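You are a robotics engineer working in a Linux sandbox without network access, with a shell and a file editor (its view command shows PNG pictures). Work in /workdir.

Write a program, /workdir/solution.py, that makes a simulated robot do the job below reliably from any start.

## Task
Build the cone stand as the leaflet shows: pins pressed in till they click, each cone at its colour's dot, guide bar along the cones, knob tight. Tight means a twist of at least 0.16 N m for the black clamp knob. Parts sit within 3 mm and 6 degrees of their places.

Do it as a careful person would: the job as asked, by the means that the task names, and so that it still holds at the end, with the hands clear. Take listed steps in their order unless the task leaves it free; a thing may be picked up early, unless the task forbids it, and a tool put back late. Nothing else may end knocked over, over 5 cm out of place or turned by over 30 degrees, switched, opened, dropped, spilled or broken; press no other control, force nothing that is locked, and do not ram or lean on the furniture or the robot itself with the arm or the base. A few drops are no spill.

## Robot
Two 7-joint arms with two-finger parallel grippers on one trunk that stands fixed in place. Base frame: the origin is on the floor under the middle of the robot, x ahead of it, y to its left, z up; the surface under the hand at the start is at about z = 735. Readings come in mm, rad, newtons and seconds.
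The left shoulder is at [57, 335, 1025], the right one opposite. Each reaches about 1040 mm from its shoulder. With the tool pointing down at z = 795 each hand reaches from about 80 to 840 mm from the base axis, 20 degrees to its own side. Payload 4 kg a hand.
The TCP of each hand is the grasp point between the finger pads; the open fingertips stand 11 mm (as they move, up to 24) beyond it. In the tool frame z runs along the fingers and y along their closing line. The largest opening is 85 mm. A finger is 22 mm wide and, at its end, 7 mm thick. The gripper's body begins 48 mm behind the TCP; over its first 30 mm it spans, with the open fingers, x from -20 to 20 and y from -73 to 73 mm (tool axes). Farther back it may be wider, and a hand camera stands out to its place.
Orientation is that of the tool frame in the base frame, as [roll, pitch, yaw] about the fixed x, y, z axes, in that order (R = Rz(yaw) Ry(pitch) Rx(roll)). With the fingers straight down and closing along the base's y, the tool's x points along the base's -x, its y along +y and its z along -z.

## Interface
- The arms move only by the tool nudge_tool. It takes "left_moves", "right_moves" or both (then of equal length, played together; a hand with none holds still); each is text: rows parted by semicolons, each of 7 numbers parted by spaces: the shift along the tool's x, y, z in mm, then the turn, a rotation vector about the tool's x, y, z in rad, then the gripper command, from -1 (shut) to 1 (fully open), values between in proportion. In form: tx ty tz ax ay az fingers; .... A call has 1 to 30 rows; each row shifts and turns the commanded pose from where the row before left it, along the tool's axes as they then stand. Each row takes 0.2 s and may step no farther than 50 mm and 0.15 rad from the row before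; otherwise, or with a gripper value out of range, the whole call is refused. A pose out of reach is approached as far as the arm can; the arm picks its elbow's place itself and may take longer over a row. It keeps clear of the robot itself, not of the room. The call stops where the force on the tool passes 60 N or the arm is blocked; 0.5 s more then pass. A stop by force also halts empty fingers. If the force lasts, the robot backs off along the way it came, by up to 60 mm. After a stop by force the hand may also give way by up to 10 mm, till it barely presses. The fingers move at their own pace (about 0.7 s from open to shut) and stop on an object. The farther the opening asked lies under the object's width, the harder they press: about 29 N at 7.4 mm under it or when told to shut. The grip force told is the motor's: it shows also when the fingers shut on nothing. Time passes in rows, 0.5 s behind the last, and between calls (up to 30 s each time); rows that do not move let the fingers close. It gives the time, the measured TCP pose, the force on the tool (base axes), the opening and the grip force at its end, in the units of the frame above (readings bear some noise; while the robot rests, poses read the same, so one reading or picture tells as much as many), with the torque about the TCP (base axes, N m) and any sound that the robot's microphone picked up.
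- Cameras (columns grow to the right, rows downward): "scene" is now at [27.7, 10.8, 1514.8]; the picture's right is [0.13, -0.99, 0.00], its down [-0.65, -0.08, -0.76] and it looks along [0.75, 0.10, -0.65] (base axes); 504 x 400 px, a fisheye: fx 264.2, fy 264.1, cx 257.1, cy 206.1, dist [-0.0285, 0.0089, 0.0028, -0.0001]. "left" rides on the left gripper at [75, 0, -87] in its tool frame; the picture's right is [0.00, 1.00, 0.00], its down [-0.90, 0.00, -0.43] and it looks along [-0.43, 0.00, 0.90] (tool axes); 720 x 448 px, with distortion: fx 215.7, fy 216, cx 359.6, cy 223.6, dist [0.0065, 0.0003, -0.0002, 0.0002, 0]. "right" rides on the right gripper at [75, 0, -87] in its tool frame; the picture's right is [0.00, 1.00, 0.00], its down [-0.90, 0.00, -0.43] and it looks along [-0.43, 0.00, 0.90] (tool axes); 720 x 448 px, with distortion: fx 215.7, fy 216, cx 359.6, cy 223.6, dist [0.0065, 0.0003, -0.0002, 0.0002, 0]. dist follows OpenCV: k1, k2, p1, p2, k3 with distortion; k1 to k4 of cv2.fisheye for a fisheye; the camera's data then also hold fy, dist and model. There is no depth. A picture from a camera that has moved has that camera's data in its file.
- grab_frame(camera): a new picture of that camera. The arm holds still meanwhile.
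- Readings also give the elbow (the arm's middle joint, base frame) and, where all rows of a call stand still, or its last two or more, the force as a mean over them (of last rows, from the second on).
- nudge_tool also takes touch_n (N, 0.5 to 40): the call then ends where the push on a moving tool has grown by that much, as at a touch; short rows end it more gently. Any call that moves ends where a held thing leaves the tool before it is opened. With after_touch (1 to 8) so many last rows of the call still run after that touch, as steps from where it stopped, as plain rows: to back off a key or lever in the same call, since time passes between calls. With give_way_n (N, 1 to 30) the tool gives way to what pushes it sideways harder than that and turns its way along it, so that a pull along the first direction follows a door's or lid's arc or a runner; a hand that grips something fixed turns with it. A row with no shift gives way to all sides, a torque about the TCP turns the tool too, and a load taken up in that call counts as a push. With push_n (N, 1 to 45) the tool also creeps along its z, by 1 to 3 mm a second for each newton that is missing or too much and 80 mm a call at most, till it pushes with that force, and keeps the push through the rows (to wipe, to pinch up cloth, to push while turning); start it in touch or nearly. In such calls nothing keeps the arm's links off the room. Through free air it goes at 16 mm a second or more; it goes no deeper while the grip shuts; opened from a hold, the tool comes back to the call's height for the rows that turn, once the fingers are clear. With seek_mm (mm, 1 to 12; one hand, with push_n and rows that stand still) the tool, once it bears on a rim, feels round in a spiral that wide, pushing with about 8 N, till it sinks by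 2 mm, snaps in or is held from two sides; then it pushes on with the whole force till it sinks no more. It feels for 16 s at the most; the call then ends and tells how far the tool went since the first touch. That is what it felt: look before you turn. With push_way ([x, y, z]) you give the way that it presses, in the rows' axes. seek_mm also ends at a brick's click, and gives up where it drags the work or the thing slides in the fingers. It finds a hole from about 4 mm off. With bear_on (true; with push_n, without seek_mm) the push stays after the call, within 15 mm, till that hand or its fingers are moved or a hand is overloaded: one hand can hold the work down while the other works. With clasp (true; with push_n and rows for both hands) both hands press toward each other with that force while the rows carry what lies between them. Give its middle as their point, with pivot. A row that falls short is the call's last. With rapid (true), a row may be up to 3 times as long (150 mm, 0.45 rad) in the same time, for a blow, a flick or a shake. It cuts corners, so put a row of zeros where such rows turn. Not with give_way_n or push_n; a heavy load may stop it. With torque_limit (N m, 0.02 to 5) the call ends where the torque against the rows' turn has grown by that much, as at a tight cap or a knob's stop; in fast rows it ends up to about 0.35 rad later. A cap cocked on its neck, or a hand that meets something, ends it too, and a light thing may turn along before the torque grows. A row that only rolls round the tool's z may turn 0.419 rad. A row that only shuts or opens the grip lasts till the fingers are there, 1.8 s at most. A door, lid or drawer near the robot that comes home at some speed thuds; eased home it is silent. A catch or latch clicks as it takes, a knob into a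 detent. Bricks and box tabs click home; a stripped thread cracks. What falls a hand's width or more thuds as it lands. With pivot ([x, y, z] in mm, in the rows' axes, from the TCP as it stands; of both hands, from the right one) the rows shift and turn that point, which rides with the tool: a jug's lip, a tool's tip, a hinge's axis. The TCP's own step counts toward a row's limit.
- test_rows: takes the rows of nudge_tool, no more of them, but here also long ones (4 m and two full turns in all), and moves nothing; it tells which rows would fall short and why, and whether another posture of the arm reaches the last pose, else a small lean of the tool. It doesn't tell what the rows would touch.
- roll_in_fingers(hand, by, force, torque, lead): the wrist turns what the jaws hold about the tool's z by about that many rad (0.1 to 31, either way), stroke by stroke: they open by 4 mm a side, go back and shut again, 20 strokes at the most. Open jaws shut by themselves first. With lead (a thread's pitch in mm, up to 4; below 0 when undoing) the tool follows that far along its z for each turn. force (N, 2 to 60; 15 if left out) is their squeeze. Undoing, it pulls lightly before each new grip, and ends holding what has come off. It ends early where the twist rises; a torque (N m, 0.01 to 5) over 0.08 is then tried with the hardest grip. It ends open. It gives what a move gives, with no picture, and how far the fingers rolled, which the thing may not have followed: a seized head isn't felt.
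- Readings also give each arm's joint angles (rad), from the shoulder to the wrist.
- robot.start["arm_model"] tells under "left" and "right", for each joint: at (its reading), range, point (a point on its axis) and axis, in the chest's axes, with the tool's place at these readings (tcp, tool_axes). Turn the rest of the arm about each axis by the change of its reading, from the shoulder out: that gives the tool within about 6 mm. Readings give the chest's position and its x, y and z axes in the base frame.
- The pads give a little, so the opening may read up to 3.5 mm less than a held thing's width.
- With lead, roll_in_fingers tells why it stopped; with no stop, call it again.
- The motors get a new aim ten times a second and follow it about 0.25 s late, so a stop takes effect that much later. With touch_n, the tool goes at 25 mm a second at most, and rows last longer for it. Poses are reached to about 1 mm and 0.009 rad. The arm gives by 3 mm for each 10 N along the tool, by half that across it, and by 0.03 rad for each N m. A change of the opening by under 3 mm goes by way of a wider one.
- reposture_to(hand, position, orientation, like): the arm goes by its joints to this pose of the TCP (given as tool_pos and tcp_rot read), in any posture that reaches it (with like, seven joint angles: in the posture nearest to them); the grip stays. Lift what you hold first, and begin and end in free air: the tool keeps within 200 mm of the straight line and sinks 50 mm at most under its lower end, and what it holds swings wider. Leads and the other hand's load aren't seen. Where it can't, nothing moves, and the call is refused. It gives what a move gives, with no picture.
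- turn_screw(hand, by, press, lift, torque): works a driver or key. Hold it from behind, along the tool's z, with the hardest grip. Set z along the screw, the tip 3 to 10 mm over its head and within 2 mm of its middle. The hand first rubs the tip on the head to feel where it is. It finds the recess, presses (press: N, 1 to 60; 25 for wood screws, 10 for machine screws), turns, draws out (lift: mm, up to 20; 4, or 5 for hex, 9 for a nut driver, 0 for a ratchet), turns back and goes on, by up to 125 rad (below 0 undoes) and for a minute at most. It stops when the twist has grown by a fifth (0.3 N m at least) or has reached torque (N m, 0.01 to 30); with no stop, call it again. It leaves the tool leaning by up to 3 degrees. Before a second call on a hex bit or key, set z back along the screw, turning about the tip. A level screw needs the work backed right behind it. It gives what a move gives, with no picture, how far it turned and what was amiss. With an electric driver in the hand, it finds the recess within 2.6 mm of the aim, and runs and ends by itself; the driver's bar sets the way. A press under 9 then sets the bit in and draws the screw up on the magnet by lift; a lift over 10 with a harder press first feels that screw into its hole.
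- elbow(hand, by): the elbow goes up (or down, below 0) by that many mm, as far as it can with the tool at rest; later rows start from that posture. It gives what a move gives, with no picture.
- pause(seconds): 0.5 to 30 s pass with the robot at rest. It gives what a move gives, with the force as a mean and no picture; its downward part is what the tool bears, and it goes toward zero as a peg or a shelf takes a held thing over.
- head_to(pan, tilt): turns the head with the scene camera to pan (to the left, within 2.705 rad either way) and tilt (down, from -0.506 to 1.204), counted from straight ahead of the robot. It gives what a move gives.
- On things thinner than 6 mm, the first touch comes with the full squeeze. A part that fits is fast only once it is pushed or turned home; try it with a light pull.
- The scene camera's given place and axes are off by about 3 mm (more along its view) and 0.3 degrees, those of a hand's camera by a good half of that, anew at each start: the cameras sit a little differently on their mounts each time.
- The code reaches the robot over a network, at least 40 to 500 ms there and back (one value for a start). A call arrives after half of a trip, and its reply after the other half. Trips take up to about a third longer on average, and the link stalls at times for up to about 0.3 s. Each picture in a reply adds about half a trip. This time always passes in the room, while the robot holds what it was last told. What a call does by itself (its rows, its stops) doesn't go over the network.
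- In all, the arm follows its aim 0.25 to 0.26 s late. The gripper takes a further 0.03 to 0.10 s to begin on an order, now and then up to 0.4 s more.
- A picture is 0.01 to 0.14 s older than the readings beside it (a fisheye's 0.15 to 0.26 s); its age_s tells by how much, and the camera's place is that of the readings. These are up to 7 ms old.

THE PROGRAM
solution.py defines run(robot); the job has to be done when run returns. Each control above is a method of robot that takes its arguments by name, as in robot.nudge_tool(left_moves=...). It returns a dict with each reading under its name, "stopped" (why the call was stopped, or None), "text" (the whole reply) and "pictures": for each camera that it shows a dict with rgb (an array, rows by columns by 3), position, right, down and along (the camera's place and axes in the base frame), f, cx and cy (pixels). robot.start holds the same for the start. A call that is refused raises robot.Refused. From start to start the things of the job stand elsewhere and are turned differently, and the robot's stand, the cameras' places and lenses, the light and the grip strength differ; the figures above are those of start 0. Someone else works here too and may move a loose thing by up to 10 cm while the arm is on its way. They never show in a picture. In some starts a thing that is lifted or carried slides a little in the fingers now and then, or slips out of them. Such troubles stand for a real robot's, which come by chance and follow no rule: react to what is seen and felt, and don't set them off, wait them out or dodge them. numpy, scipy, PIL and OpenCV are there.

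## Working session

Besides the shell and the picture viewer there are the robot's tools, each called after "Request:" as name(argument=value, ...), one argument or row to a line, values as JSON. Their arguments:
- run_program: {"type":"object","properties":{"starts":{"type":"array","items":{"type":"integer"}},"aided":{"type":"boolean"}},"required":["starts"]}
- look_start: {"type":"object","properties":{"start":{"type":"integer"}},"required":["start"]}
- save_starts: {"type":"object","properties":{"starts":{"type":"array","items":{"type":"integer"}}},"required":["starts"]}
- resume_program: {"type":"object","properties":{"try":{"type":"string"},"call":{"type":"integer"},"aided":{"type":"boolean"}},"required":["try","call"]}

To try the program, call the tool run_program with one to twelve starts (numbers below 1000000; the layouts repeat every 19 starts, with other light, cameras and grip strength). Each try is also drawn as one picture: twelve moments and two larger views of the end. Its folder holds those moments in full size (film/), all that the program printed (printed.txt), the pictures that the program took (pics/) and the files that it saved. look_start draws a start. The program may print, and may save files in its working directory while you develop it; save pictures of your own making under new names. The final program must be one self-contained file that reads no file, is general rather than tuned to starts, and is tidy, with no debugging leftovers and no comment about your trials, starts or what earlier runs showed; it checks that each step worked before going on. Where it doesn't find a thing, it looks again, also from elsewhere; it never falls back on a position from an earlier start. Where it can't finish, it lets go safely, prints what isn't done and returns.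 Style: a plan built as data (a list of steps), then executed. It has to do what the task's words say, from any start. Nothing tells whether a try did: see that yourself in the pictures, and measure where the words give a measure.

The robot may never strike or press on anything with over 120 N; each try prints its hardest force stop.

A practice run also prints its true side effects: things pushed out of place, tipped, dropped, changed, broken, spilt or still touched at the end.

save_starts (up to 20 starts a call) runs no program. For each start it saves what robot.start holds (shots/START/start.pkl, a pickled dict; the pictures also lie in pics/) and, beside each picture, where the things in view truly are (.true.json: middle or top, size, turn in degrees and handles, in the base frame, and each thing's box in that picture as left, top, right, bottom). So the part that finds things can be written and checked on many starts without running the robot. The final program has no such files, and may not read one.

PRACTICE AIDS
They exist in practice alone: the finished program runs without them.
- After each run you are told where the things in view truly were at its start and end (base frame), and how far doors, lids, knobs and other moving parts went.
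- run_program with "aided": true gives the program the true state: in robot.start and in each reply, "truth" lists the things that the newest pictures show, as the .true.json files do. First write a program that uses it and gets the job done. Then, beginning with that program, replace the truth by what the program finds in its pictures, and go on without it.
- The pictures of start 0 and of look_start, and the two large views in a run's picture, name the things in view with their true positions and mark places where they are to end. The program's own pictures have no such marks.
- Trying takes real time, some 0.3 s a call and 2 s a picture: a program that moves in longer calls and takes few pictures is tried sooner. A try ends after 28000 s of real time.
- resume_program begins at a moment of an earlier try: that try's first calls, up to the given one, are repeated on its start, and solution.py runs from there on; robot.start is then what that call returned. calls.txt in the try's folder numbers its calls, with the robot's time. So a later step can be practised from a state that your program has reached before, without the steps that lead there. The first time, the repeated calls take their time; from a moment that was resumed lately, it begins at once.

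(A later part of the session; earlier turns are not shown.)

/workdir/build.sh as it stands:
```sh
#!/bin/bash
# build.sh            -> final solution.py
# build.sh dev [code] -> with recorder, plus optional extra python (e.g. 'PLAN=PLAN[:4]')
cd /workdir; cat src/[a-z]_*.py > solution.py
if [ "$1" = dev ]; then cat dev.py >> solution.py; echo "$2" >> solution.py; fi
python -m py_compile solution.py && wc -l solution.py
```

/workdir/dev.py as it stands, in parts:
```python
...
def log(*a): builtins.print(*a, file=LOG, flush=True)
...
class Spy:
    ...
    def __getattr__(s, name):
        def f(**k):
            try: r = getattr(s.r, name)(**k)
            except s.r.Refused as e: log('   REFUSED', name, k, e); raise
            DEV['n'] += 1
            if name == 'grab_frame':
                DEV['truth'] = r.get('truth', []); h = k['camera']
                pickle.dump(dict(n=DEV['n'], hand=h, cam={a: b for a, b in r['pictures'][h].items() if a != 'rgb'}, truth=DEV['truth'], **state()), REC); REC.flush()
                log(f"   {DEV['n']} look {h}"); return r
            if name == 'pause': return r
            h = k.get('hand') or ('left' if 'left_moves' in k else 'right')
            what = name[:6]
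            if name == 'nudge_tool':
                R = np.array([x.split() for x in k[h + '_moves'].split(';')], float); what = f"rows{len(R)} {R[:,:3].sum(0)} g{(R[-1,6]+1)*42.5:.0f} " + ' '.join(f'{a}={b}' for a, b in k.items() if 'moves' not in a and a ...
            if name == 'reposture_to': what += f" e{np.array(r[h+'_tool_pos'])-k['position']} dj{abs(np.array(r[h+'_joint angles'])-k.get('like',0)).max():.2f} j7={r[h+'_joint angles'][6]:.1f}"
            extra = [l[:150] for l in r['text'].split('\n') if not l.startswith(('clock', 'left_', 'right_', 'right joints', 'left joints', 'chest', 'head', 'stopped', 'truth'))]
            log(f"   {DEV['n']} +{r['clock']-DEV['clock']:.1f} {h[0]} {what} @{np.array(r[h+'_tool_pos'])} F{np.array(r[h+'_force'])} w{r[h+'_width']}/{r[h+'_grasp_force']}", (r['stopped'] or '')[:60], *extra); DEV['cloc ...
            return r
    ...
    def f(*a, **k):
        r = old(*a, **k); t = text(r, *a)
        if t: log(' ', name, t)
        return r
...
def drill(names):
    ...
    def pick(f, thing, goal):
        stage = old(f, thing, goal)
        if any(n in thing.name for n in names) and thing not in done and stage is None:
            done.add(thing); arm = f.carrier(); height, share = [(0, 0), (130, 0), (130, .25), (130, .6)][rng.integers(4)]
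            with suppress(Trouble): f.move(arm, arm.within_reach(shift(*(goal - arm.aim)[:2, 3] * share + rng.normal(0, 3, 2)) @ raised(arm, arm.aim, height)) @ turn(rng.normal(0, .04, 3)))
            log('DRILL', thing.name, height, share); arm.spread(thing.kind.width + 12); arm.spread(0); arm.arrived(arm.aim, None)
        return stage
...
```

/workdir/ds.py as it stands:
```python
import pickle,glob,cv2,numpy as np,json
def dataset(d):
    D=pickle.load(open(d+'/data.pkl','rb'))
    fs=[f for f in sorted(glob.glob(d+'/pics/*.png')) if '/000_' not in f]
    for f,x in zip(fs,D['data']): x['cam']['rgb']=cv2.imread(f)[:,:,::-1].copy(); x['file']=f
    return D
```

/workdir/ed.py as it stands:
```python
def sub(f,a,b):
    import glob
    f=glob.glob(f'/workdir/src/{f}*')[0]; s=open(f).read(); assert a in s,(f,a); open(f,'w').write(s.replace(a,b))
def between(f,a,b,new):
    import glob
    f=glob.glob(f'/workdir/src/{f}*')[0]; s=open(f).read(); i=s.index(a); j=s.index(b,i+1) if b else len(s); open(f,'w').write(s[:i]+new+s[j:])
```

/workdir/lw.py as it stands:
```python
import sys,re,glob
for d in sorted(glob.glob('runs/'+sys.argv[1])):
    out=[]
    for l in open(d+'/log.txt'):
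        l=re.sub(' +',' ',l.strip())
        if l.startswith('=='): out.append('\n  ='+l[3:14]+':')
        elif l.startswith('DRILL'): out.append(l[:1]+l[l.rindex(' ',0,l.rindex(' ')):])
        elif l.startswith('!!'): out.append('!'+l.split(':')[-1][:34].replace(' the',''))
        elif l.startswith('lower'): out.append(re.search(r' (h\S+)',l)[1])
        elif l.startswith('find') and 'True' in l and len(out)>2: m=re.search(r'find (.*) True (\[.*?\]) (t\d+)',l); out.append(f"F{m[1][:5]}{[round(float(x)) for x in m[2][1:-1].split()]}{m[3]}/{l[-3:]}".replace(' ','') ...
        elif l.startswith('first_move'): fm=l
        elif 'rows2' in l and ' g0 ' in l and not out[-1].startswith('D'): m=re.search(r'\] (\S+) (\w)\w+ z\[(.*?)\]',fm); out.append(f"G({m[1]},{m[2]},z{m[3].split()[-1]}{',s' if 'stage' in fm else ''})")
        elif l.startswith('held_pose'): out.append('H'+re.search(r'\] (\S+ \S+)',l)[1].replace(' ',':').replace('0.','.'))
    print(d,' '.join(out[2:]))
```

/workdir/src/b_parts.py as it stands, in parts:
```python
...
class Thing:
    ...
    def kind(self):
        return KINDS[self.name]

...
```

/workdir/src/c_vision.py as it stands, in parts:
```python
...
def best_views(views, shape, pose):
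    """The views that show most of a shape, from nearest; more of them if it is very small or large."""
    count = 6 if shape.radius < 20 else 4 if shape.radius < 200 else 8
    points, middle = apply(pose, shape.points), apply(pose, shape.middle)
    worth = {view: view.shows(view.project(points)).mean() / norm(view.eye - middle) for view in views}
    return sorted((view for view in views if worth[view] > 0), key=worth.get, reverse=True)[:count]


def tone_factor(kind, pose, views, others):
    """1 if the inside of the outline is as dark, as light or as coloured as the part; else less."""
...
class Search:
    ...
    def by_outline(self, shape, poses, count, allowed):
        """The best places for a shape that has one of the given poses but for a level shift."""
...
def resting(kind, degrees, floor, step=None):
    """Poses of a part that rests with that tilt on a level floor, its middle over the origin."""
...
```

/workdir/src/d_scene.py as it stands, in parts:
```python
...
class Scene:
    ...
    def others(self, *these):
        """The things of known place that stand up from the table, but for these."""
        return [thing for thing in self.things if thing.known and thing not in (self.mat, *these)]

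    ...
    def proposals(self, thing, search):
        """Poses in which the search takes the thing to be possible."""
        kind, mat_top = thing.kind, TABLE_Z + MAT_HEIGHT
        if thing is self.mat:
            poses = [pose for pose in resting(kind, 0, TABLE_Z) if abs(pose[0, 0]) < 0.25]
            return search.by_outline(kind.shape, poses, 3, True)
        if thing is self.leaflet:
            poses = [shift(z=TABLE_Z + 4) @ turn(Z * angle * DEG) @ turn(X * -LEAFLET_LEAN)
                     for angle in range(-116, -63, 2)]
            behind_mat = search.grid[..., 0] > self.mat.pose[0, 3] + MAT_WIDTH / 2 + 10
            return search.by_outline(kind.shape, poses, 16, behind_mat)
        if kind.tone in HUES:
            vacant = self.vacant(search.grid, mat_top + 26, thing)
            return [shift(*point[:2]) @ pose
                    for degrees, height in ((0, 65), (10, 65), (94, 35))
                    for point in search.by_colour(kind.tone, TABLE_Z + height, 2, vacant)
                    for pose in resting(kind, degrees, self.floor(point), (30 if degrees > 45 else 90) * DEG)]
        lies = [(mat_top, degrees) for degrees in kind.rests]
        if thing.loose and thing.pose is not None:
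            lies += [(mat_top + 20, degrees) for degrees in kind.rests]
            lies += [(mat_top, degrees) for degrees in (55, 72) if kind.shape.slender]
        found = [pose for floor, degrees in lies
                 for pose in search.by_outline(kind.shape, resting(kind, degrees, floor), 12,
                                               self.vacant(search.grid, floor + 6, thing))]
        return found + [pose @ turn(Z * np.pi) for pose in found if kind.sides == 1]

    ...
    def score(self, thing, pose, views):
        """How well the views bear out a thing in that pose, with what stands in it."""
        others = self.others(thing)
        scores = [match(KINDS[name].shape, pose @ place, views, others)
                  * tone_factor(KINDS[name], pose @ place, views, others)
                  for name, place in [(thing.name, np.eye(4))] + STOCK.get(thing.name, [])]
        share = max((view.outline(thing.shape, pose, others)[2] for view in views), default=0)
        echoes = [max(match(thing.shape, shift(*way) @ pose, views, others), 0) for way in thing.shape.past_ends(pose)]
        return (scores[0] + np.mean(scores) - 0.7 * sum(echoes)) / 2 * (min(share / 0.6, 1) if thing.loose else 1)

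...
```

```bash
cd /workdir; cat > tmp/e3.py <<'E'
from ed import *
between('d_','''        found = [pose for floor, degrees in lies''','''        return found + [pose @''','''        found, others = [], self.others(thing)
        for floor, degrees in lies:
            vacant = self.vacant(search.grid, floor + 6, thing)
            poses = search.by_outline(kind.shape, resting(kind, degrees, floor), 40, vacant)
            poses.sort(key=lambda pose: -tone_factor(kind, pose, best_views(search.views, kind.shape, pose), others))
            found += poses[:12]
''')
sub('d_','0.7 * sum(echoes)','0.6 * sum(echoes)')
s=open('dev.py').read()
s=s.replace('''        def f(**k):
            try:''','''        def f(**k):
            if time.time() - T0 > DEV.get('hard', 5400): raise RuntimeError('dev time limit')
            try:''')
open('dev.py','w').write(s)
E
python - < tmp/e3.py; ./build.sh; cat tmp/b7.py; (timeout 560 python - < t7.py > tmp/t7.txt 2>&1 & timeout 560 python - 1000 40 pin mast < t8.py > tmp/t8.txt 2>&1; wait); grep -c jumps tmp/t7.txt; grep TROUBLE tmp/t7.txt; sed 's/  */ /g; s/\. / /g; s/\.]/]/g; s/\[ /[/g' tmp/t8.txt
```

```text
1929 solution.py
exec(open('rp.py').read())
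import re
def truthname(n):
    for k in ('pad','insert','lower mast','upper mast','bar','knob','pin','base'):
        if k in n: return k
    return n.split()[0]+' cone'
def one(d):
    cv2.setNumThreads(1); R=Run(d); steps=[r for r in R.recs if 'step' in r]
    ns=[n for n in sorted(R.looks) if n>steps[1]['n']][:14]
    sc,_=R.state(ns[-1]); end,_=R.state(steps[2]['n'],True); sc.base.pose=end.base.pose
    V=[R.view(n) for n in ns]; S=Search(V,*TABLE_AREA,3); t0=time.time(); old=sc.mat.middle
    sc.mat.known=False; sc.find(sc.mat,S); L=[f'mat {old} -> {sc.mat.middle} {sc.score(sc.mat,sc.mat.pose,sc.mat.views):.2f} {time.time()-t0:.0f}s']
    truth=[x for n in ns for x in R.looks[n]['truth']]
    for t in sc.things:
        if t.known: continue
        if not sc.find(t,S,CERTAIN if t.loose else SEEN): L.append(f'MISS {t.name}'); continue
        c=[(np.array(x['centre']),x['tilt']) for x in truth if truthname(x['name'])==t.name] or [(e.middle,tilt(e.pose)/DEG) for e in end.named(t.name) if e.pose is not None]
        x=min(c,key=lambda x:norm(x[0]-t.middle)); s=sc.score(t,t.pose,t.views)
        if norm(x[0]-t.middle)>3 or abs(x[1]-tilt(t.pose)/DEG)>5: L.append(f'{t.name} {t.middle-x[0]} t{tilt(t.pose)/DEG:.0f}/{x[1]:.0f} {s:.2f}')
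    print(d[5:],int(d.split('start')[1])%19,round(time.time()-t0),' | '.join(L),flush=True)
import os
ds={}
for d in sorted(glob.glob('runs/01[3-7]*')):
    if os.path.exists(d+'/pics') and '016_start50' not in d: ds[int(d.split('start')[1])%19]=d
ds=[ds[k] for k in sorted(ds)]
for d in ds[int(sys.argv[1])::2]: one(d)
8
1000 017_start79 upper mast target [1 -69 19] t108 37s 10 [5s]
1001 017_start74 upper mast target [21 -10 71] t30 bar0s TROUBLE no upper mast can be reached [10s]
1002 016_start68 pin source [-190 -214 34] t30 2 [2s]
1003 017_start100 pin target [-115 -52 38] t30 1 [3s]
1004 017_start70 pin target [94 2 54] t30 2 [3s]
1005 015_start65 pin target [-91 -5 26] t90 10 [2s]
1006 015_start66 pin target [113 64 19] t114 31s 10 [10s]
1007 015_start58 pin source [-105 -281 34] t30 1 [2s]
1008 015_start63 pin target [135 62 17] t60 11 [2s]
1009 017_start70 pin target [-159 -3 54] t30 11 [2s]
1010 017_start70 pin source [-211 -164 34] t30 2 [2s]
1011 017_start100 pin target [214 16 34] t30 3 [3s]
1012 017_start90 pin target [224 -83 6] t90 22 [10s]
1013 016_start59 lower mast source [275 -116 49] t30 3 [1s]
1014 016_start68 pin source [-172 -127 34] t30 1 [3s]
1015 015_start67 pin source [-224 -201 34] t30 1 [3s]
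1016 017_start69 pin target [-68 37 54] t30 1 [3s]
1017 017_start75 lower mast source [-332 159 49] t30 2 [1s]
1018 016_start73 lower mast source [331 -196 49] t30 2 [1s]
1019 015_start63 pin target [159 32 54] t30 2 [2s]
1020 016_start73 upper mast target [8 -31 71] t30 34s 0 [8s]
1021 017_start79 pin source [183 245 34] t30 1 [2s]
1022 016_start73 pin source [-168 -204 34] t30 1 [3s]
1023 016_start61 pin source [-134 -213 20] t63 5 [2s]
1024 015_start67 pin target [-107 3 54] t30 5 [3s]
1025 017_start70 upper mast target [16 30 63] t30 22s 0 [7s]
1026 016_start68 pin target [-121 -37 26] t90 9 [2s]
1027 016_start68 pin source [-103 -133 34] t30 2 [3s]
1028 016_start68 upper mast source [293 -137 51] t30 1 [1s]
1029 015_start67 lower mast target [-9 7 29] t90 34 [6s]
1030 016_start64 pin source [-246 -212 34] t30 1 [3s]
1031 017_start74 upper mast source [260 -239 45] t30 1 [0s]
1032 015_start65 upper mast source [191 -156 51] t30 2 [1s]
1033 016_start68 lower mast source [279 -231 49] t30 13s 0 [5s]
1034 016_start68 upper mast target [6 78 18] t108 25s 9 [4s]
1035 017_start79 pin source [201 136 34] t30 1 [3s]
1036 016_start64 pin target [125 -10 26] t90 50s 9 [12s]
1037 016_start64 pin source [-186 -142 34] t30 1 [3s]
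1038 015_start65 pin target [7 -26 54] t30 1 [3s]
1039 015_start66 lower mast source [335 -184 49] t30 2 [1s]
```

```bash
cd /workdir; grep -B1 jumps tmp/t7.txt | grep -v '^--' | cut -c1-120 | tr '\n' ';'; cat tmp/src_018/[a-z]_*.py > tmp/old_solution.py; echo; k=$(head -1 tmp/t7.txt | cut -d' ' -f1 | tail -c 3); sed "s#solution.py#tmp/old_solution.py#" t7.py | timeout 200 python - $k | tail -1; tail -3 tmp/t7.txt | cut -c1-200
```

```text
   green cone at its dot green cone [772.3 189.5 786.8] 10 left 2.9 1.1 1.0 tilts 14 24 ;  jumps 161 50;   knob onto the stud knob [ 315.2 -457.5  747.4] 23 right 9.3 0.6 0.2 tilts 12 12 stage [435.5 209.4 741. ] [0. 0. 1.];  jumps 166 86;   green cone at its dot green cone [664.2 401.1 759.4] 94 left 9.9 6.6 2.1 tilts 58 36 ;  jumps 153 53;   knob onto the stud knob [ 288.2 -409.2  747.4] 17 right 8.4 0.4 0.0 tilts 17 0 stage [238.6 -40.1 741. ] [0. 0. 1.];  jumps 161 82;   red cone at its dot red cone [337.  -60.  765.4] 94 left 9.6 6.3 2.1 tilts 58 36 ;  jumps 165 77;   blue cone at its dot blue cone [726.7 318.4 759.4] 94 left 20.9 5.3 14.0 tilts 16 90 ;  jumps 164 71;   red cone at its dot red cone [ 587.  -340.8  765.4] 94 right 11.3 3.8 5.5 tilts 34 60 ;  jumps 167 71;   guide bar onto the mast bar [513.1 -76.5 747. ] 0 left 25.1 15.6 0.1 tilts 8 8 stage [ 386.4 -160.8  741. ] [0. 0. 1.;  jumps 181 65;
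  jumps 161 44
   red cone at its dot red cone [ 386.4 -160.8  765.4] 94 left 9.6 6.3 2.1 tilts 58 36 
   guide bar onto the mast bar [513.1 -76.5 747. ] 0 left 25.1 15.6 0.1 tilts 8 8 stage [ 386.4 -160.8  741. ] [0. 0. 1.]
  jumps 181 65
```

```bash
cd /workdir; python - <<'E'
s=open('dev.py').read()
s=s.replace('''            try: r = getattr''','''            if name == 'reposture_to' and DEV['n'] % DEV.get('refuse', 99999) == 17: log('   FAKE REFUSAL', np.array(k['position'])); raise s.r.Refused('practice')
            try: r = getattr''').replace('rng.normal(0, .04, 3)','rng.normal(0, .07, 3)')
open('dev.py','w').write(s)
E
./build.sh dev "DEV.update(limit=2700, hard=3000, refuse=45); drill(['pin','mast']); PLAN=PLAN[:2]+PLAN[3:4]+PLAN[-6:-4]"
```

```text
2031 solution.py
```

Request:
run_program(
  starts=[20,22,23,27,31,35,38,51],
  aided=true,
)

```text
start 20: the program ran to its end; ended at 1347 s after 359 calls; force stops 0; side effects: os mast high on the floor; picture: runs/019_start20/film.png
truly, at the start (base frame, mm): cone stand base middle [671.0, -101.0, 751.0], turned -101.0 degrees; grey felt pad middle [723.0, 381.0, 741.0], turned 11.0 degrees; white cone insert middle [387.0, -282.0, 756.0], turned -99.0 degrees; yellow overlock cone middle [745.0, -418.0, 789.0], turned -45.0 degrees; grey felt pad middle [417.0, 231.0, 747.0], turned -168.0 degrees; white cone insert middle [634.0, -331.0, 758.0], turned -75.0 degrees; green overlock cone middle [771.0, 189.0, 787.0], turned -57.0 degrees; grey felt pad middle [725.0, -619.0, 741.0], turned 14.0 degrees; white cone insert middle [414.0, 348.0, 752.0], turned 79.0 degrees; red overlock cone middle [725.0, -525.0, 789.0], turned -113.0 degrees; grey felt pad middle [483.0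, -241.0, 747.0], turned -177.0 degrees; white cone insert middle [677.0, 280.0, 758.0], turned 124.0 degrees; blue overlock cone middle [624.0, 163.0, 789.0], turned -116.0 degrees; black lower mast middle [465.0, -402.0, 804.0], turned -90.0 degrees; silver upper mast middle [465.0, -348.0, 806.0], turned -90.0 degrees; thread guide bar middle [540.0, -110.0, 747.0], turned -90.0 degrees
truly, at the end (base frame, mm): cone stand base middle [671.0, -101.0, 751.0], turned -101.0 degrees; grey felt pad middle [723.0, 381.0, 741.0], turned 11.0 degrees; white cone insert middle [387.0, -282.0, 756.0], turned -99.0 degrees; yellow overlock cone middle [745.0, -418.0, 789.0], turned -45.0 degrees; grey felt pad middle [417.0, 231.0, 747.0], turned -168.0 degrees; white cone insert middle [648.0, -330.0, 758.0], turned -84.0 degrees; green overlock cone middle [771.0, 189.0, 787.0], turned -57.0 degrees; white cone insert middle [414.0, 348.0, 752.0], turned 79.0 degrees; red overlock cone middle [725.0, -525.0, 789.0], turned -113.0 degrees; grey felt pad middle [483.0, -241.0, 747.0], turned -177.0 degrees; white cone insert middle [677.0, 280.0, 758.0], turned 124.0 degrees; blue overlock cone middle [624.0, 163.0, 789.0], turned -116.0 degrees; black lower mast middle [671.0, -101.0, 802.0], turned 169.0 degrees; thread guide bar middle [556.0, 268.0, 747.0], turned 45.0 degrees; cone pin middle [460.0, 54.0, 786.0], turned -90.0 degrees; cone pin middle [460.0, 8.0, 786.0], turned -90.0 degrees
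pin at +55 mm: the pin slipped out of the right hand
black mast into the base: the lower mast slipped out of the right hand
black mast into the base: the lower mast is not where it was
black mast into the base: the lower mast slipped out of the left hand
silver mast into the black one: the upper mast slipped out of the right hand
lf.side, position=goal[:3, 3].tolist(),
                        orientation=Rotation.from_matrix(goal[:3, :3]).as_euler("xyz").tolist(),
                        like=[float(angle) for angle in joints])
  File "solution.py", line 1104, in call
    self.reply = getattr(self.robot, control)(**arguments)
                 ~~~~~~~~~~~~~~~~~~~~~~~~~~~~^^^^^^^^^^^^^
  File "solution.py", line 1956, in f
    if time.time() - T0 > DEV.get('hard', 5400): raise RuntimeError('dev time limit')
                                                 ^^^^^^^^^^^^^^^^^^^^^^^^^^^^^^^^^^^^
RuntimeError: dev time limit

clock 1345.9 real 3001 cpu 663 MB 432

start 22: the program ran to its end; ended at 654 s after 193 calls; force stops 0; side effects: none; picture: runs/019_start22/film.png
truly, at the start (base frame, mm): cone stand base middle [547.0, -23.0, 751.0], turned 94.0 degrees; grey felt pad middle [535.0, 204.0, 747.0], turned -66.0 degrees; white cone insert middle [440.0, -225.0, 758.0], turned 94.0 degrees; yellow overlock cone middle [609.0, -302.0, 789.0], turned -114.0 degrees; grey felt pad middle [325.0, 299.0, 747.0], turned 163.0 degrees; white cone insert middle [302.0, 5.0, 758.0], turned 158.0 degrees; green overlock cone middle [655.0, 476.0, 783.0], turned -75.0 degrees; grey felt pad middle [466.0, -326.0, 747.0], turned -165.0 degrees; white cone insert middle [460.0, 365.0, 758.0], turned -21.0 degrees; red overlock cone middle [598.0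, -448.0, 789.0], turned -32.0 degrees; grey felt pad middle [514.0, -536.0, 741.0], turned 178.0 degrees; white cone insert middle [446.0, 296.0, 758.0], turned 92.0 degrees; blue overlock cone middle [675.0, 269.0, 786.0], turned 49.0 degrees; black lower mast middle [365.0, -302.0, 804.0], turned -90.0 degrees; silver upper mast middle [365.0, -248.0, 806.0], turned -90.0 degrees; thread guide bar middle [440.0, -10.0, 747.0], turned -90.0 degrees
truly, at the end (base frame, mm): cone stand base middle [547.0, -23.0, 751.0], turned 93.0 degrees; grey felt pad middle [535.0, 204.0, 747.0], turned -66.0 degrees; white cone insert middle [440.0, -225.0, 758.0], turned 94.0 degrees; yellow overlock cone middle [609.0, -302.0, 789.0], turned -114.0 degrees; grey felt pad middle [325.0, 299.0, 747.0], turned 163.0 degrees; white cone insert middle [302.0, 5.0, 758.0], turned 158.0 degrees; green overlock cone middle [655.0, 476.0, 783.0], turned -75.0 degrees; grey felt pad middle [466.0, -326.0, 747.0], turned -165.0 degrees; white cone insert middle [460.0, 365.0, 758.0], turned -21.0 degrees; red overlock cone middle [598.0, -448.0, 789.0], turned -32.0 degrees; grey felt pad middle [514.0, -536.0, 741.0], turned 178.0 degrees; white cone insert middle [446.0, 296.0, 758.0], turned 92.0 degrees; blue overlock cone middle [675.0, 269.0, 786.0], turned 49.0 degrees; black lower mast middle [547.0, -23.0, 802.0], turned 94.0 degrees; silver upper mast middle [547.0, -23.0, 899.0], turned -175.0 degrees; thread guide bar middle [440.0, -10.0, 747.0], turned -90.0 degrees
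pin at +55 mm: the pin slipped out of the left hand
black mast into the base: the lower mast slipped out of the right hand
silver mast into the black one: the upper mast slipped out of the right hand
silver mast into the black one: the upper mast is not where it was
The cone stand is built.
clock 653.4 real 1781 cpu 323 MB 279

start 23: the program ran to its end; ended at 1214 s after 365 calls; force stops 0; side effects: none; picture: runs/019_start23/film.png
truly, at the start (base frame, mm): cone stand base middle [640.0, -110.0, 751.0], turned -90.0 degrees; grey felt pad middle [471.0, 173.0, 747.0], turned -148.0 degrees; white cone insert middle [403.0, -288.0, 758.0], turned 85.0 degrees; yellow overlock cone middle [591.0, -358.0, 789.0], turned 175.0 degrees; grey felt pad middle [570.0, 401.0, 741.0], turned 71.0 degrees; white cone insert middle [565.0, -426.0, 758.0], turned 58.0 degrees; green overlock cone middle [663.0, 403.0, 760.0], turned 170.0 degrees; grey felt pad middle [489.0, -498.0, 747.0], turned -89.0 degrees; white cone insert middle [750.0, 138.0, 758.0], turned 18.0 degrees; red overlock cone middle [701.0, -546.0, 789.0], turned 48.0 degrees; grey felt pad middle [758.0, -347.0, 746.0], turned 37.0 degrees; white cone insert middle [434.0, 402.0, 752.0], turned 70.0 degrees; blue overlock cone middle [664.0, 125.0, 789.0], turned -105.0 degrees; black lower mast middle [465.0, -402.0, 804.0], turned -90.0 degrees; silver upper mast middle [465.0, -348.0, 806.0], turned -90.0 degrees; thread guide bar middle [540.0, -110.0, 747.0], turned -90.0 degrees
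truly, at the end (base frame, mm): cone stand base middle [639.0, -190.0, 751.0], turned -89.0 degrees; grey felt pad middle [471.0, 173.0, 747.0], turned -148.0 degrees; white cone insert middle [403.0, -288.0, 758.0], turned 85.0 degrees; yellow overlock cone middle [585.0, -392.0, 789.0], turned 169.0 degrees; grey felt pad middle [570.0, 401.0, 741.0], turned 71.0 degrees; white cone insert middle [563.0, -431.0, 758.0], turned 55.0 degrees; green overlock cone middle [663.0, 403.0, 760.0], turned 170.0 degrees; grey felt pad middle [489.0, -498.0, 747.0], turned -89.0 degrees; white cone insert middle [750.0, 138.0, 758.0], turned 18.0 degrees; red overlock cone middle [701.0, -546.0, 789.0], turned 48.0 degrees; grey felt pad middle [758.0, -347.0, 746.0], turned 37.0 degrees; white cone insert middle [434.0, 402.0, 752.0], turned 70.0 degrees; blue overlock cone middle [664.0, 125.0, 789.0], turned -105.0 degrees; black lower mast middle [639.0, -191.0, 802.0], turned 92.0 degrees; silver upper mast middle [639.0, -191.0, 899.0], turned -89.0 degrees; thread guide bar middle [540.0, -110.0, 747.0], turned -90.0 degrees
pin at +55 mm: the pin slipped out of the right hand
black mast into the base: the lower mast slipped out of the right hand
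black mast into the base: the lower mast slipped out of the left hand
black mast into the base: the base is not where it was
silver mast into the black one: the upper mast slipped out of the right hand
The cone stand is built.
clock 1213.5 real 2853 cpu 595 MB 428

start 27: the program ran to its end; ended at 974 s after 299 calls; force stops 0; side effects: none; picture: runs/019_start27/film.png
truly, at the start (base frame, mm): cone stand base middle [540.0, 40.0, 751.0], turned -90.0 degrees; grey felt pad middle [570.0, 502.0, 744.0], turned -15.0 degrees; white cone insert middle [646.0, -90.0, 758.0], turned 51.0 degrees; yellow overlock cone middle [571.0, -196.0, 789.0], turned -61.0 degrees; grey felt pad middle [656.0, 400.0, 747.0], turned -6.0 degrees; white cone insert middle [302.0, -204.0, 758.0], turned 77.0 degrees; green overlock cone middle [494.0, 369.0, 789.0], turned 102.0 degrees; grey felt pad middle [411.0, -402.0, 747.0], turned -173.0 degrees; white cone insert middle [288.0, 377.0, 757.0], turned -136.0 degrees; red overlock cone middle [536.0, -315.0, 789.0], turned 77.0 degrees; grey felt pad middle [669.0, -418.0, 744.0], turned -75.0 degrees; white cone insert middle [544.0, 265.0, 758.0], turned -171.0 degrees; blue overlock cone middle [728.0, 318.0, 759.0], turned -90.0 degrees; black lower mast middle [365.0, -252.0, 804.0], turned -90.0 degrees; silver upper mast middle [365.0, -198.0, 806.0], turned -90.0 degrees; thread guide bar middle [431.0, -38.0, 747.0], turned 92.0 degrees
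truly, at the end (base frame, mm): cone stand base middle [540.0, 40.0, 751.0], turned -90.0 degrees; grey felt pad middle [570.0, 502.0, 744.0], turned -15.0 degrees; white cone insert middle [646.0, -90.0, 758.0], turned 51.0 degrees; yellow overlock cone middle [571.0, -196.0, 789.0], turned -61.0 degrees; grey felt pad middle [656.0, 400.0, 747.0], turned -6.0 degrees; white cone insert middle [302.0, -204.0, 758.0], turned 77.0 degrees; green overlock cone middle [494.0, 369.0, 789.0], turned 102.0 degrees; grey felt pad middle [411.0, -402.0, 747.0], turned -173.0 degrees; white cone insert middle [288.0, 377.0, 757.0], turned -136.0 degrees; red overlock cone middle [536.0, -315.0, 789.0], turned 77.0 degrees; grey felt pad middle [669.0, -418.0, 744.0], turned -75.0 degrees; white cone insert middle [544.0, 265.0, 758.0], turned -171.0 degrees; blue overlock cone middle [728.0, 318.0, 759.0], turned -90.0 degrees; black lower mast middle [540.0, 40.0, 802.0], turned -90.0 degrees; silver upper mast middle [540.0, 40.0, 899.0], turned 90.0 degrees; thread guide bar middle [377.0, 313.0, 747.0], turned 180.0 degrees
pin at +55 mm: the pin slipped out of the right hand
pin at +55 mm: no pin can be reached
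pin at +55 mm: no pin can be reached
pin at +55 mm: no pin can be reached
pin at +55 mm: no pin can be reached
pin at +55 mm: no pin can be reached
black mast into the base: the lower mast slipped out of the right hand
silver mast into the black one: the upper mast slipped out of the left hand
The cone stand is built.
clock 974.3 real 2514 cpu 494 MB 412

start 31: the program ran to its end; ended at 1229 s after 322 calls; force stops 0; side effects: os mast low on the floor; picture: runs/019_start31/film.png
truly, at the start (base frame, mm): cone stand base middle [590.0, -60.0, 751.0], turned -90.0 degrees; grey felt pad middle [403.0, 268.0, 747.0], turned -19.0 degrees; white cone insert middle [677.0, -89.0, 758.0], turned 158.0 degrees; yellow overlock cone middle [726.0, -389.0, 786.0], turned -125.0 degrees; grey felt pad middle [684.0, 154.0, 747.0], turned -9.0 degrees; white cone insert middle [389.0, -203.0, 758.0], turned 107.0 degrees; green overlock cone middle [642.0, 333.0, 789.0], turned -178.0 degrees; grey felt pad middle [500.0, -591.0, 741.0], turned -82.0 degrees; white cone insert middle [569.0, 391.0, 756.0], turned -147.0 degrees; red overlock cone middle [517.0, -564.0, 770.0], turned -2.0 degrees; grey felt pad middle [552.0, -336.0, 747.0], turned -126.0 degrees; white cone insert middle [371.0, 349.0, 758.0], turned 160.0 degrees; blue overlock cone middle [574.0, 212.0, 789.0], turned -102.0 degrees; black lower mast middle [415.0, -352.0, 804.0], turned -90.0 degrees; silver upper mast middle [415.0, -298.0, 806.0], turned -90.0 degrees; thread guide bar middle [490.0, -60.0, 747.0], turned -90.0 degrees
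truly, at the end (base frame, mm): cone stand base middle [590.0, -60.0, 751.0], turned -90.0 degrees; grey felt pad middle [403.0, 268.0, 747.0], turned -19.0 degrees; white cone insert middle [643.0, -302.0, 758.0], turned 157.0 degrees; yellow overlock cone middle [726.0, -389.0, 786.0], turned -125.0 degrees; grey felt pad middle [684.0, 154.0, 747.0], turned -9.0 degrees; white cone insert middle [389.0, -203.0, 758.0], turned 107.0 degrees; green overlock cone middle [642.0, 333.0, 789.0], turned -178.0 degrees; grey felt pad middle [500.0, -591.0, 741.0], turned -82.0 degrees; white cone insert middle [569.0, 391.0, 756.0], turned -147.0 degrees; red overlock cone middle [517.0, -564.0, 770.0], turned -2.0 degrees; grey felt pad middle [552.0, -336.0, 747.0], turned -126.0 degrees; white cone insert middle [371.0, 349.0, 758.0], turned 160.0 degrees; blue overlock cone middle [574.0, 212.0, 789.0], turned -102.0 degrees; silver upper mast middle [415.0, -298.0, 806.0], turned -90.0 degrees; thread guide bar middle [490.0, -60.0, 747.0], turned -90.0 degrees; cone pin middle [410.0, 104.0, 786.0], turned -90.0 degrees
pin at +55 mm: the pin slipped out of the right hand
pin at +55 mm: no pin can be reached
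pin at +55 mm: no pin can be reached
pin at +55 mm: no pin can be reached
pin at +55 mm: no pin can be reached
pin at +55 mm: no pin can be reached
black mast into the base: the lower mast slipped out of the right hand
black mast into the base: no lower mast is to be seen
lf.side, position=goal[:3, 3].tolist(),
                        orientation=Rotation.from_matrix(goal[:3, :3]).as_euler("xyz").tolist(),
                        like=[float(angle) for angle in joints])
  File "solution.py", line 1104, in call
    self.reply = getattr(self.robot, control)(**arguments)
                 ~~~~~~~~~~~~~~~~~~~~~~~~~~~~^^^^^^^^^^^^^
  File "solution.py", line 1956, in f
    if time.time() - T0 > DEV.get('hard', 5400): raise RuntimeError('dev time limit')
                                                 ^^^^^^^^^^^^^^^^^^^^^^^^^^^^^^^^^^^^
RuntimeError: dev time limit

clock 1228.6 real 3020 cpu 725 MB 446

start 35: the program ran to its end; ended at 1138 s after 351 calls; force stops 0; side effects: none; picture: runs/019_start35/film.png
truly, at the start (base frame, mm): cone stand base middle [590.0, -60.0, 751.0], turned -90.0 degrees; grey felt pad middle [404.0, 206.0, 747.0], turned 91.0 degrees; white cone insert middle [687.0, 20.0, 758.0], turned -153.0 degrees; yellow overlock cone middle [604.0, -347.0, 789.0], turned 85.0 degrees; grey felt pad middle [560.0, 362.0, 747.0], turned -123.0 degrees; white cone insert middle [692.0, -229.0, 758.0], turned -65.0 degrees; green overlock cone middle [657.0, 332.0, 789.0], turned -89.0 degrees; grey felt pad middle [382.0, -520.0, 744.0], turned -86.0 degrees; white cone insert middle [690.0, 130.0, 758.0], turned 149.0 degrees; red overlock cone middle [599.0, -573.0, 760.0], turned 159.0 degrees; grey felt pad middle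 [694.0, -476.0, 747.0], turned -114.0 degrees; white cone insert middle [628.0, 240.0, 758.0], turned -109.0 degrees; blue overlock cone middle [534.0, 183.0, 789.0], turned -165.0 degrees; black lower mast middle [415.0, -352.0, 804.0], turned -90.0 degrees; silver upper mast middle [415.0, -298.0, 806.0], turned -90.0 degrees; thread guide bar middle [513.0, -77.0, 747.0], turned 88.0 degrees
truly, at the end (base frame, mm): cone stand base middle [590.0, -60.0, 751.0], turned -90.0 degrees; grey felt pad middle [404.0, 206.0, 747.0], turned 91.0 degrees; white cone insert middle [687.0, 20.0, 758.0], turned -153.0 degrees; yellow overlock cone middle [604.0, -347.0, 789.0], turned 85.0 degrees; grey felt pad middle [560.0, 362.0, 747.0], turned -123.0 degrees; white cone insert middle [692.0, -229.0, 758.0], turned -65.0 degrees; green overlock cone middle [657.0, 332.0, 789.0], turned -89.0 degrees; grey felt pad middle [382.0, -520.0, 744.0], turned -86.0 degrees; white cone insert middle [690.0, 130.0, 758.0], turned 149.0 degrees; red overlock cone middle [599.0, -573.0, 760.0], turned 159.0 degrees; grey felt pad middle [694.0, -476.0, 747.0], turned -114.0 degrees; white cone insert middle [628.0, 240.0, 758.0], turned -109.0 degrees; blue overlock cone middle [534.0, 183.0, 789.0], turned -165.0 degrees; black lower mast middle [590.0, -60.0, 802.0], turned -90.0 degrees; silver upper mast middle [591.0, -60.0, 899.0], turned 180.0 degrees; thread guide bar middle [513.0, -77.0, 747.0], turned 88.0 degrees
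pin at +55 mm: the pin slipped out of the right hand
pin at +55 mm: the pin is not where it was
pin at +55 mm: the pin didn't go in
pin at +55 mm: the pin didn't go in
pin at +55 mm: the pin didn't click
black mast into the base: the lower mast slipped out of the right hand
silver mast into the black one: the upper mast slipped out of the right hand
The cone stand is built.
clock 1137.5 real 2646 cpu 450 MB 285

start 38: the program ran to its end; ended at 768 s after 224 calls; force stops 0; side effects: none; picture: runs/019_start38/film.png
truly, at the start (base frame, mm): cone stand base middle [640.0, -110.0, 751.0], turned -90.0 degrees; grey felt pad middle [480.0, 254.0, 747.0], turned -54.0 degrees; white cone insert middle [487.0, -194.0, 758.0], turned 6.0 degrees; yellow overlock cone middle [648.0, -354.0, 789.0], turned 112.0 degrees; grey felt pad middle [568.0, 384.0, 741.0], turned -3.0 degrees; white cone insert middle [412.0, -247.0, 758.0], turned -132.0 degrees; green overlock cone middle [769.0, 266.0, 787.0], turned 123.0 degrees; grey felt pad middle [486.0, -263.0, 747.0], turned -153.0 degrees; white cone insert middle [584.0, 186.0, 758.0], turned -156.0 degrees; red overlock cone middle [698.0, -479.0, 789.0], turned -37.0 degrees; grey felt pad middle [564.0, -602.0, 741.0], turned 140.0 degrees; white cone insert middle [754.0, 347.0, 755.0], turned 31.0 degrees; blue overlock cone middle [721.0, 134.0, 789.0], turned 80.0 degrees; black lower mast middle [465.0, -402.0, 804.0], turned -90.0 degrees; silver upper mast middle [465.0, -348.0, 806.0], turned -90.0 degrees; thread guide bar middle [561.0, -91.0, 747.0], turned -91.0 degrees
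truly, at the end (base frame, mm): cone stand base middle [640.0, -110.0, 751.0], turned -90.0 degrees; grey felt pad middle [480.0, 254.0, 747.0], turned -54.0 degrees; white cone insert middle [494.0, 150.0, 758.0], turned 6.0 degrees; yellow overlock cone middle [648.0, -354.0, 789.0], turned 112.0 degrees; grey felt pad middle [568.0, 384.0, 741.0], turned -3.0 degrees; white cone insert middle [412.0, -247.0, 758.0], turned -132.0 degrees; green overlock cone middle [769.0, 266.0, 787.0], turned 123.0 degrees; grey felt pad middle [486.0, -263.0, 747.0], turned -153.0 degrees; white cone insert middle [584.0, 186.0, 758.0], turned -156.0 degrees; red overlock cone middle [698.0, -479.0, 789.0], turned -37.0 degrees; grey felt pad middle [564.0, -602.0, 741.0], turned 140.0 degrees; white cone insert middle [754.0, 347.0, 755.0], turned 31.0 degrees; blue overlock cone middle [721.0, 134.0, 789.0], turned 80.0 degrees; black lower mast middle [640.0, -110.0, 802.0], turned 180.0 degrees; silver upper mast middle [640.0, -110.0, 899.0], turned 180.0 degrees; thread guide bar middle [561.0, -91.0, 747.0], turned -91.0 degrees
pin at +55 mm: the pin slipped out of the right hand
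pin at +55 mm: no pin can be reached
pin at +55 mm: no pin can be reached
pin at +55 mm: no pin can be reached
pin at +55 mm: no pin can be reached
pin at +55 mm: no pin can be reached
black mast into the base: the lower mast slipped out of the right hand
black mast into the base: the lower mast is not where it was
silver mast into the black one: the upper mast slipped out of the right hand
The cone stand is built.
clock 767.9 real 2171 cpu 473 MB 287

start 51: the program ran to its end; ended at 904 s after 302 calls; force stops 0; side effects: none; picture: runs/019_start51/film.png
truly, at the start (base frame, mm): cone stand base middle [490.0, 140.0, 751.0], turned -90.0 degrees; grey felt pad middle [617.0, 527.0, 745.0], turned -139.0 degrees; white cone insert middle [434.0, -180.0, 758.0], turned -2.0 degrees; yellow overlock cone middle [537.0, -176.0, 789.0], turned -143.0 degrees; grey felt pad middle [480.0, 383.0, 747.0], turned -66.0 degrees; white cone insert middle [411.0, -86.0, 758.0], turned -65.0 degrees; green overlock cone middle [409.0, 542.0, 789.0], turned 47.0 degrees; grey felt pad middle [315.0, -289.0, 747.0], turned 86.0 degrees; white cone insert middle [511.0, 561.0, 758.0], turned 34.0 degrees; red overlock cone middle [492.0, -376.0, 783.0], turned 148.0 degrees; grey felt pad middle [587.0, 95.0, 747.0], turned 103.0 degrees; white cone insert middle [290.0, 597.0, 755.0], turned -15.0 degrees; blue overlock cone middle [583.0, 421.0, 789.0], turned -52.0 degrees; black lower mast middle [315.0, -152.0, 804.0], turned -90.0 degrees; silver upper mast middle [315.0, -98.0, 806.0], turned -90.0 degrees; thread guide bar middle [390.0, 140.0, 747.0], turned -90.0 degrees
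truly, at the end (base frame, mm): cone stand base middle [490.0, 140.0, 751.0], turned -90.0 degrees; grey felt pad middle [617.0, 527.0, 745.0], turned -139.0 degrees; white cone insert middle [434.0, -180.0, 758.0], turned -2.0 degrees; yellow overlock cone middle [537.0, -176.0, 789.0], turned -143.0 degrees; grey felt pad middle [480.0, 383.0, 747.0], turned -66.0 degrees; white cone insert middle [411.0, -86.0, 758.0], turned -65.0 degrees; green overlock cone middle [409.0, 542.0, 789.0], turned 47.0 degrees; grey felt pad middle [315.0, -289.0, 747.0], turned 86.0 degrees; white cone insert middle [511.0, 561.0, 758.0], turned 34.0 degrees; red overlock cone middle [492.0, -376.0, 783.0], turned 148.0 degrees; grey felt pad middle [587.0, 95.0, 747.0], turned 103.0 degrees; white cone insert middle [290.0, 597.0, 755.0], turned -15.0 degrees; blue overlock cone middle [583.0, 421.0, 789.0], turned -52.0 degrees; black lower mast middle [490.0, 140.0, 802.0], turned -90.0 degrees; silver upper mast middle [490.0, 140.0, 899.0], turned -90.0 degrees; thread guide bar middle [390.0, 140.0, 747.0], turned -90.0 degrees
pin at +55 mm: the pin slipped out of the right hand
black mast into the base: the lower mast slipped out of the right hand
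silver mast into the black one: the upper mast slipped out of the left hand
silver mast into the black one: the upper mast didn't go in
silver mast into the black one: the upper mast is not where it was
silver mast into the black one: the upper mast slipped out of the right hand
The cone stand is built.
clock 904.3 real 2158 cpu 403 MB 281
```

```bash
cd /workdir; ./build.sh; python - '019*' < lw.py | sed 's/slipped out of[a-z ]*/SLIP /g; s/ is not where it wa[s]*/ NOTTHERE/g'; grep -h -A2 FAKE runs/019*/log.txt | grep -E 'rows' | sed 's/  */ /g' | cut -c1-130 | head -8
```

```text
1929 solution.py
runs/019_start20 
  =pin at +55 : G(0.1,r,z-10.) D 130 0.25 ! pin SLIP Fpin[520,-56,747]t90/.53 G(7.6,l,z-10.,s) H.0:.79>.79 G(27.4,l,z-10.,s) H.0:.41>.41 G(9.4,r,z-7.4) H.0:.47>.47 h5.9 
  =black mast : G(0.1,r,z-10.) D 130 0.25 ! lower mast SLIP Flower[567,-331,750]t90/.65 Finser[648,-330,758]t0/.83 ! lower mast NOTTHERE Flower[566,-331,750]t90/.65 G(25.8,r,z-9.4,s) H.0:.50>.67 H.0:.67>.67 G(9.0,l,z-5.9) ! lower mast SLIP Flower[569,74,751]t90/.57 G(11.1,l,z-8.6) H.0:.60>.60 h12.0 h11.0 h12.9 h11.1 h12.6 h-0.3 
  =silver mast: G(0.2,r,z-10.) D 130 0 ! upper mast SLIP !!! clock 1345.9 real 3001 cpu 663 
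runs/019_start22 
  =pin at +55 : G(0.0,l,z-10.) D 130 0.25 ! pin SLIP Fpin[413,-25,747]t90/.66 G(21.2,l,z-7.4) H.0:.58>.58 h6.5 
  =black mast : G(0.1,r,z-10.) D 0 0 ! lower mast SLIP Flower[376,-309,772]t90/.66 G(17.2,l,z-4.1) H.0:.69>.69 h12.3 h13.5 h0.6 
  =silver mast: G(0.1,r,z-10.) D 130 0 ! upper mast SLIP Fupper[362,-355,749]t90/.60 ! upper mast NOTTHERE Fupper[363,-354,749]t90/.58 G(23.6,r,z-9.9) H.0:.42>.42 h0.3 !!! The cone stand is built. !!! clock 653.4 real 1781 cpu 323 M
runs/019_start23 
  =pin at +55 : G(0.1,r,z-10.) D 0 0 ! pin SLIP Fpin[494,-78,763]t120/.81 G(29.3,r,z-8.4,s) H.0:.32>.44 G(9.4,r,z-7.4) H.0:.39>.39 h5.6 
  =black mast : G(0.1,r,z-10.) D 0 0 ! lower mast SLIP Flower[509,-402,767]t108/.52 G(33.0,r,z-9.8,s) H.0:.70>.70 G(9.0,l,z-5.9) H.0:.62>.62 h12.3 h6.7 h6.9 ! lower mast SLIP Flower[624,-85,770]t90/.61 G(9.0,l,z-5.9) G(9.0,l,z-5.9) G(9.0,l,z-5.9) H.0:.64>.64 h12.7 h11.9 h12.1 h11.3 h0.1 ! base NOTTHERE Fbase[639,-191,751]t0/.85 Flower[638,-192,799]t0/.75 G(0.0,r,z-10.) H.0:.60>.60 h12.6 h-0.3 
  =silver mast: Finser[563,-431,758]t0/.73 G(0.0,r,z-10.) D 130 0.25 ! upper mast SLIP Fupper[509,-309,797]t0/.48 G(0.0,r,z-10.) H.0:.44>.44 h0.1 !!! The cone stand is built. !!! clock 1213.5 real 2853 cpu 595 
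runs/019_start27 
  =pin at +55 : G(0.0,r,z-10.) D 130 0.6 ! pin SLIP Fpin[485,-17,747]t90/.53 G(1.2,l,z-10.,s) H.0:.79>.79 ! no pin can be reached ! no pin can be reached ! no pin can be reached ! no pin can be reached ! no pin can be reached 
  =black mast : G(0.1,r,z-10.) D 130 0.6 ! lower mast SLIP Flower[474,-81,795]t0/.61 G(0.1,r,z-10.) H.0:.56>.56 h0.1 
  =silver mast: G(0.1,l,z-10.) D 130 0 ! upper mast SLIP Fupper[419,-170,762]t109/.50 G(23.7,l,z-9.5,s) H.0:.54>.54 G(9.5,l,z-7.4) G(9.5,l,z-7.4) H.0:.60>.60 h0.6 !!! The cone stand is built. !!! clock 974.3 real 2514 cpu 494 M
runs/019_start31 
  =pin at +55 : G(0.0,r,z-10.) D 0 0 ! pin SLIP Fpin[469,-29,747]t90/.61 G(0.0,r,z-10.,s) H.0:.65>.65 G(0.0,r,z-10.,s) H.0:.68>.68 ! no pin can be reached ! no pin can be reached ! no pin can be reached ! no pin can be reached ! no pin can be reached 
  =black mast : G(0.1,r,z-10.) D 130 0 ! lower mast SLIP ! no lower mast is to be seen !!! clock 1228.6 real 3020 cpu 725 
runs/019_start35 
  =pin at +55 : G(0.0,r,z-10.) D 130 0.25 ! pin SLIP Fpin[469,-32,747]t90/.56 ! pin NOTTHERE Fpin[467,-29,747]t90/.62 G(25.4,r,z-9.7) H.0:.32>.32 h13.7 h13.9 h13.8 h13.9 h13.7 h13.7 h13.7 h13.6 h13.4 h13.4 h13.2 h13.3 h13.2 h12.9 h13.1 ! pin didn't go in H.0:.20>.36 H.0:.40>.40 h-0.3 h-0.6 h-0.6 h-0.6 h-0.5 h-0.6 h-0.6 h-0.8 h-0.7 h-0.9 h-1.1 h-0.9 h-0.9 h-1.1 h-1.1 ! pin didn't go in H.0:.13>.13 Fpin[555,-409,747]t90/.59 G(26.8,r,z-10.,s) H.0:.37>.37 G(9.5,l,z-7.4) H.0:.61>.61 h6.5 ! pin didn't click H7.3:.14>.57 H.0:.52>.52 h5.7 h11.7 h4.7 
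  =black mast : G(0.1,r,z-10.) D 130 0 ! lower mast SLIP Flower[418,-345,817]t0/.75 G(0.2,r,z-10.) H.0:.54>.54 h-0.2 
  =silver mast: G(0.1,r,z-10.) D 130 0 ! upper mast SLIP Fupper[494,-322,749]t90/.55 G(9.7,r,z-7.4) H.0:.58>.58 h-0.0 !!! The cone stand is built. !!! clock 1137.5 real 2646 cpu 450 
runs/019_start38 
  =pin at +55 : G(0.1,r,z-10.) D 130 0 ! pin SLIP Fpin[542,-81,747]t90/.57 G(0.0,l,z-10.,s) H.0:.67>.67 ! no pin can be reached ! no pin can be reached ! no pin can be reached ! no pin can be reached ! no pin can be reached 
  =black mast : G(0.1,r,z-10.) D 130 0 ! lower mast SLIP Flower[435,-460,750]t90/.56 Fknob[402,-490,750]t0/.57 ! lower mast NOTTHERE Flower[435,-460,750]t90/.58 G(27.0,r,z-8.7) H.0:.48>.48 h0.6 
  =silver mast: G(0.0,r,z-10.) D 130 0 ! upper mast SLIP Fupper[468,-290,765]t99/.57 G(24.5,r,z-7.7,s) H.0:.36>.36 G(0.1,r,z-10.) H.0:.45>.45 h0.3 !!! The cone stand is built. !!! clock 767.9 real 2171 cpu 473 M
runs/019_start51 
  =pin at +55 : G(0.0,r,z-10.) D 130 0 ! pin SLIP Fpin[310,166,786]t0/.53 G(0.0,l,z-10.) H.0:.48>.48 h7.1 
  =black mast : G(0.1,r,z-10.) D 130 0.6 ! lower mast SLIP Flower[466,26,770]t90/.56 G(9.7,r,z-7.4) H.0:.76>.76 h0.4 
  =silver mast: G(0.1,l,z-10.) D 130 0.25 ! upper mast SLIP Fupper[361,-35,797]t0/.55 G(0.1,l,z-10.) H.0:.06>.51 H.0:.44>.44 h18.3 h18.6 h18.2 h18.6 h18.2 h18.2 h18.3 h18.3 h18.5 h18.1 h18.6 h18.0 h19.5 h19.3 h19.5 ! upper mast didn't go in H.0:.32>.32 ! upper mast NOTTHERE Fupper[444,-58,749]t90/.58 G(28.7,r,z-10.,s) ! upper mast SLIP Fupper[446,-58,749]t90/.56 G(31.9,l,z-9.9,s) H.0:.49>.49 G(10.1,r,z-7.4) H.0:.38>.38 h0.8 !!! The cone stand is built. !!! clock 904.3 real 2158 cpu 403 M
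 63 +3.4 r rows4 [ 0. 0. -43.8] g85 touch_n=8.0 @[484.9 -56.2 875.1] F[0.4 0.4 0.4] w85.3/0.1 
 108 +1.4 l rows2 [ 0.2 0.5 -9.9] g26 touch_n=8.0 @[ 441.7 -178.9 808.5] F[ 0.1 0.2 -0.1] w25.3/0.1 
 243 +6.9 l rows28 [-37.5 11.9 67.3] g32 touch_n=8.0 @[536.7 98.9 813.6] F[ 0. -0.6 -0.9] w31.9/0.1 
 333 +9.6 l rows17 [209. 40.3 39.2] g32 touch_n=8.0 @[ 523.8 17.6 1000. ] F[ 0. -0.6 0.2] w32.0/0.0 
 334 +2.0 l rows2 [0. 0. 0.] g85 @[ 523.8 18. 1000. ] F[-1.2 -0.2 -0.1] w85.1/0.1 
 153 +7.0 r rows30 [-117.6 31.4 32.2] g28 touch_n=8.0 @[ 382. -303.3 909.1] F[0.1 0.2 0. ] w28.3/0.1 
 154 +3.2 r rows11 [ 8.9 56.4 5.5] g28 touch_n=8.0 @[ 387.1 -357. 893.5] F[-0.1 1. 1.1] w28.3/0.1 
 63 +3.1 r rows4 [29.9 13.3 49.7] g26 touch_n=8.0 @[515.6 -93.4 834.9] F[-0.2 -0.3 -0.6] w25.7/0.1 
```

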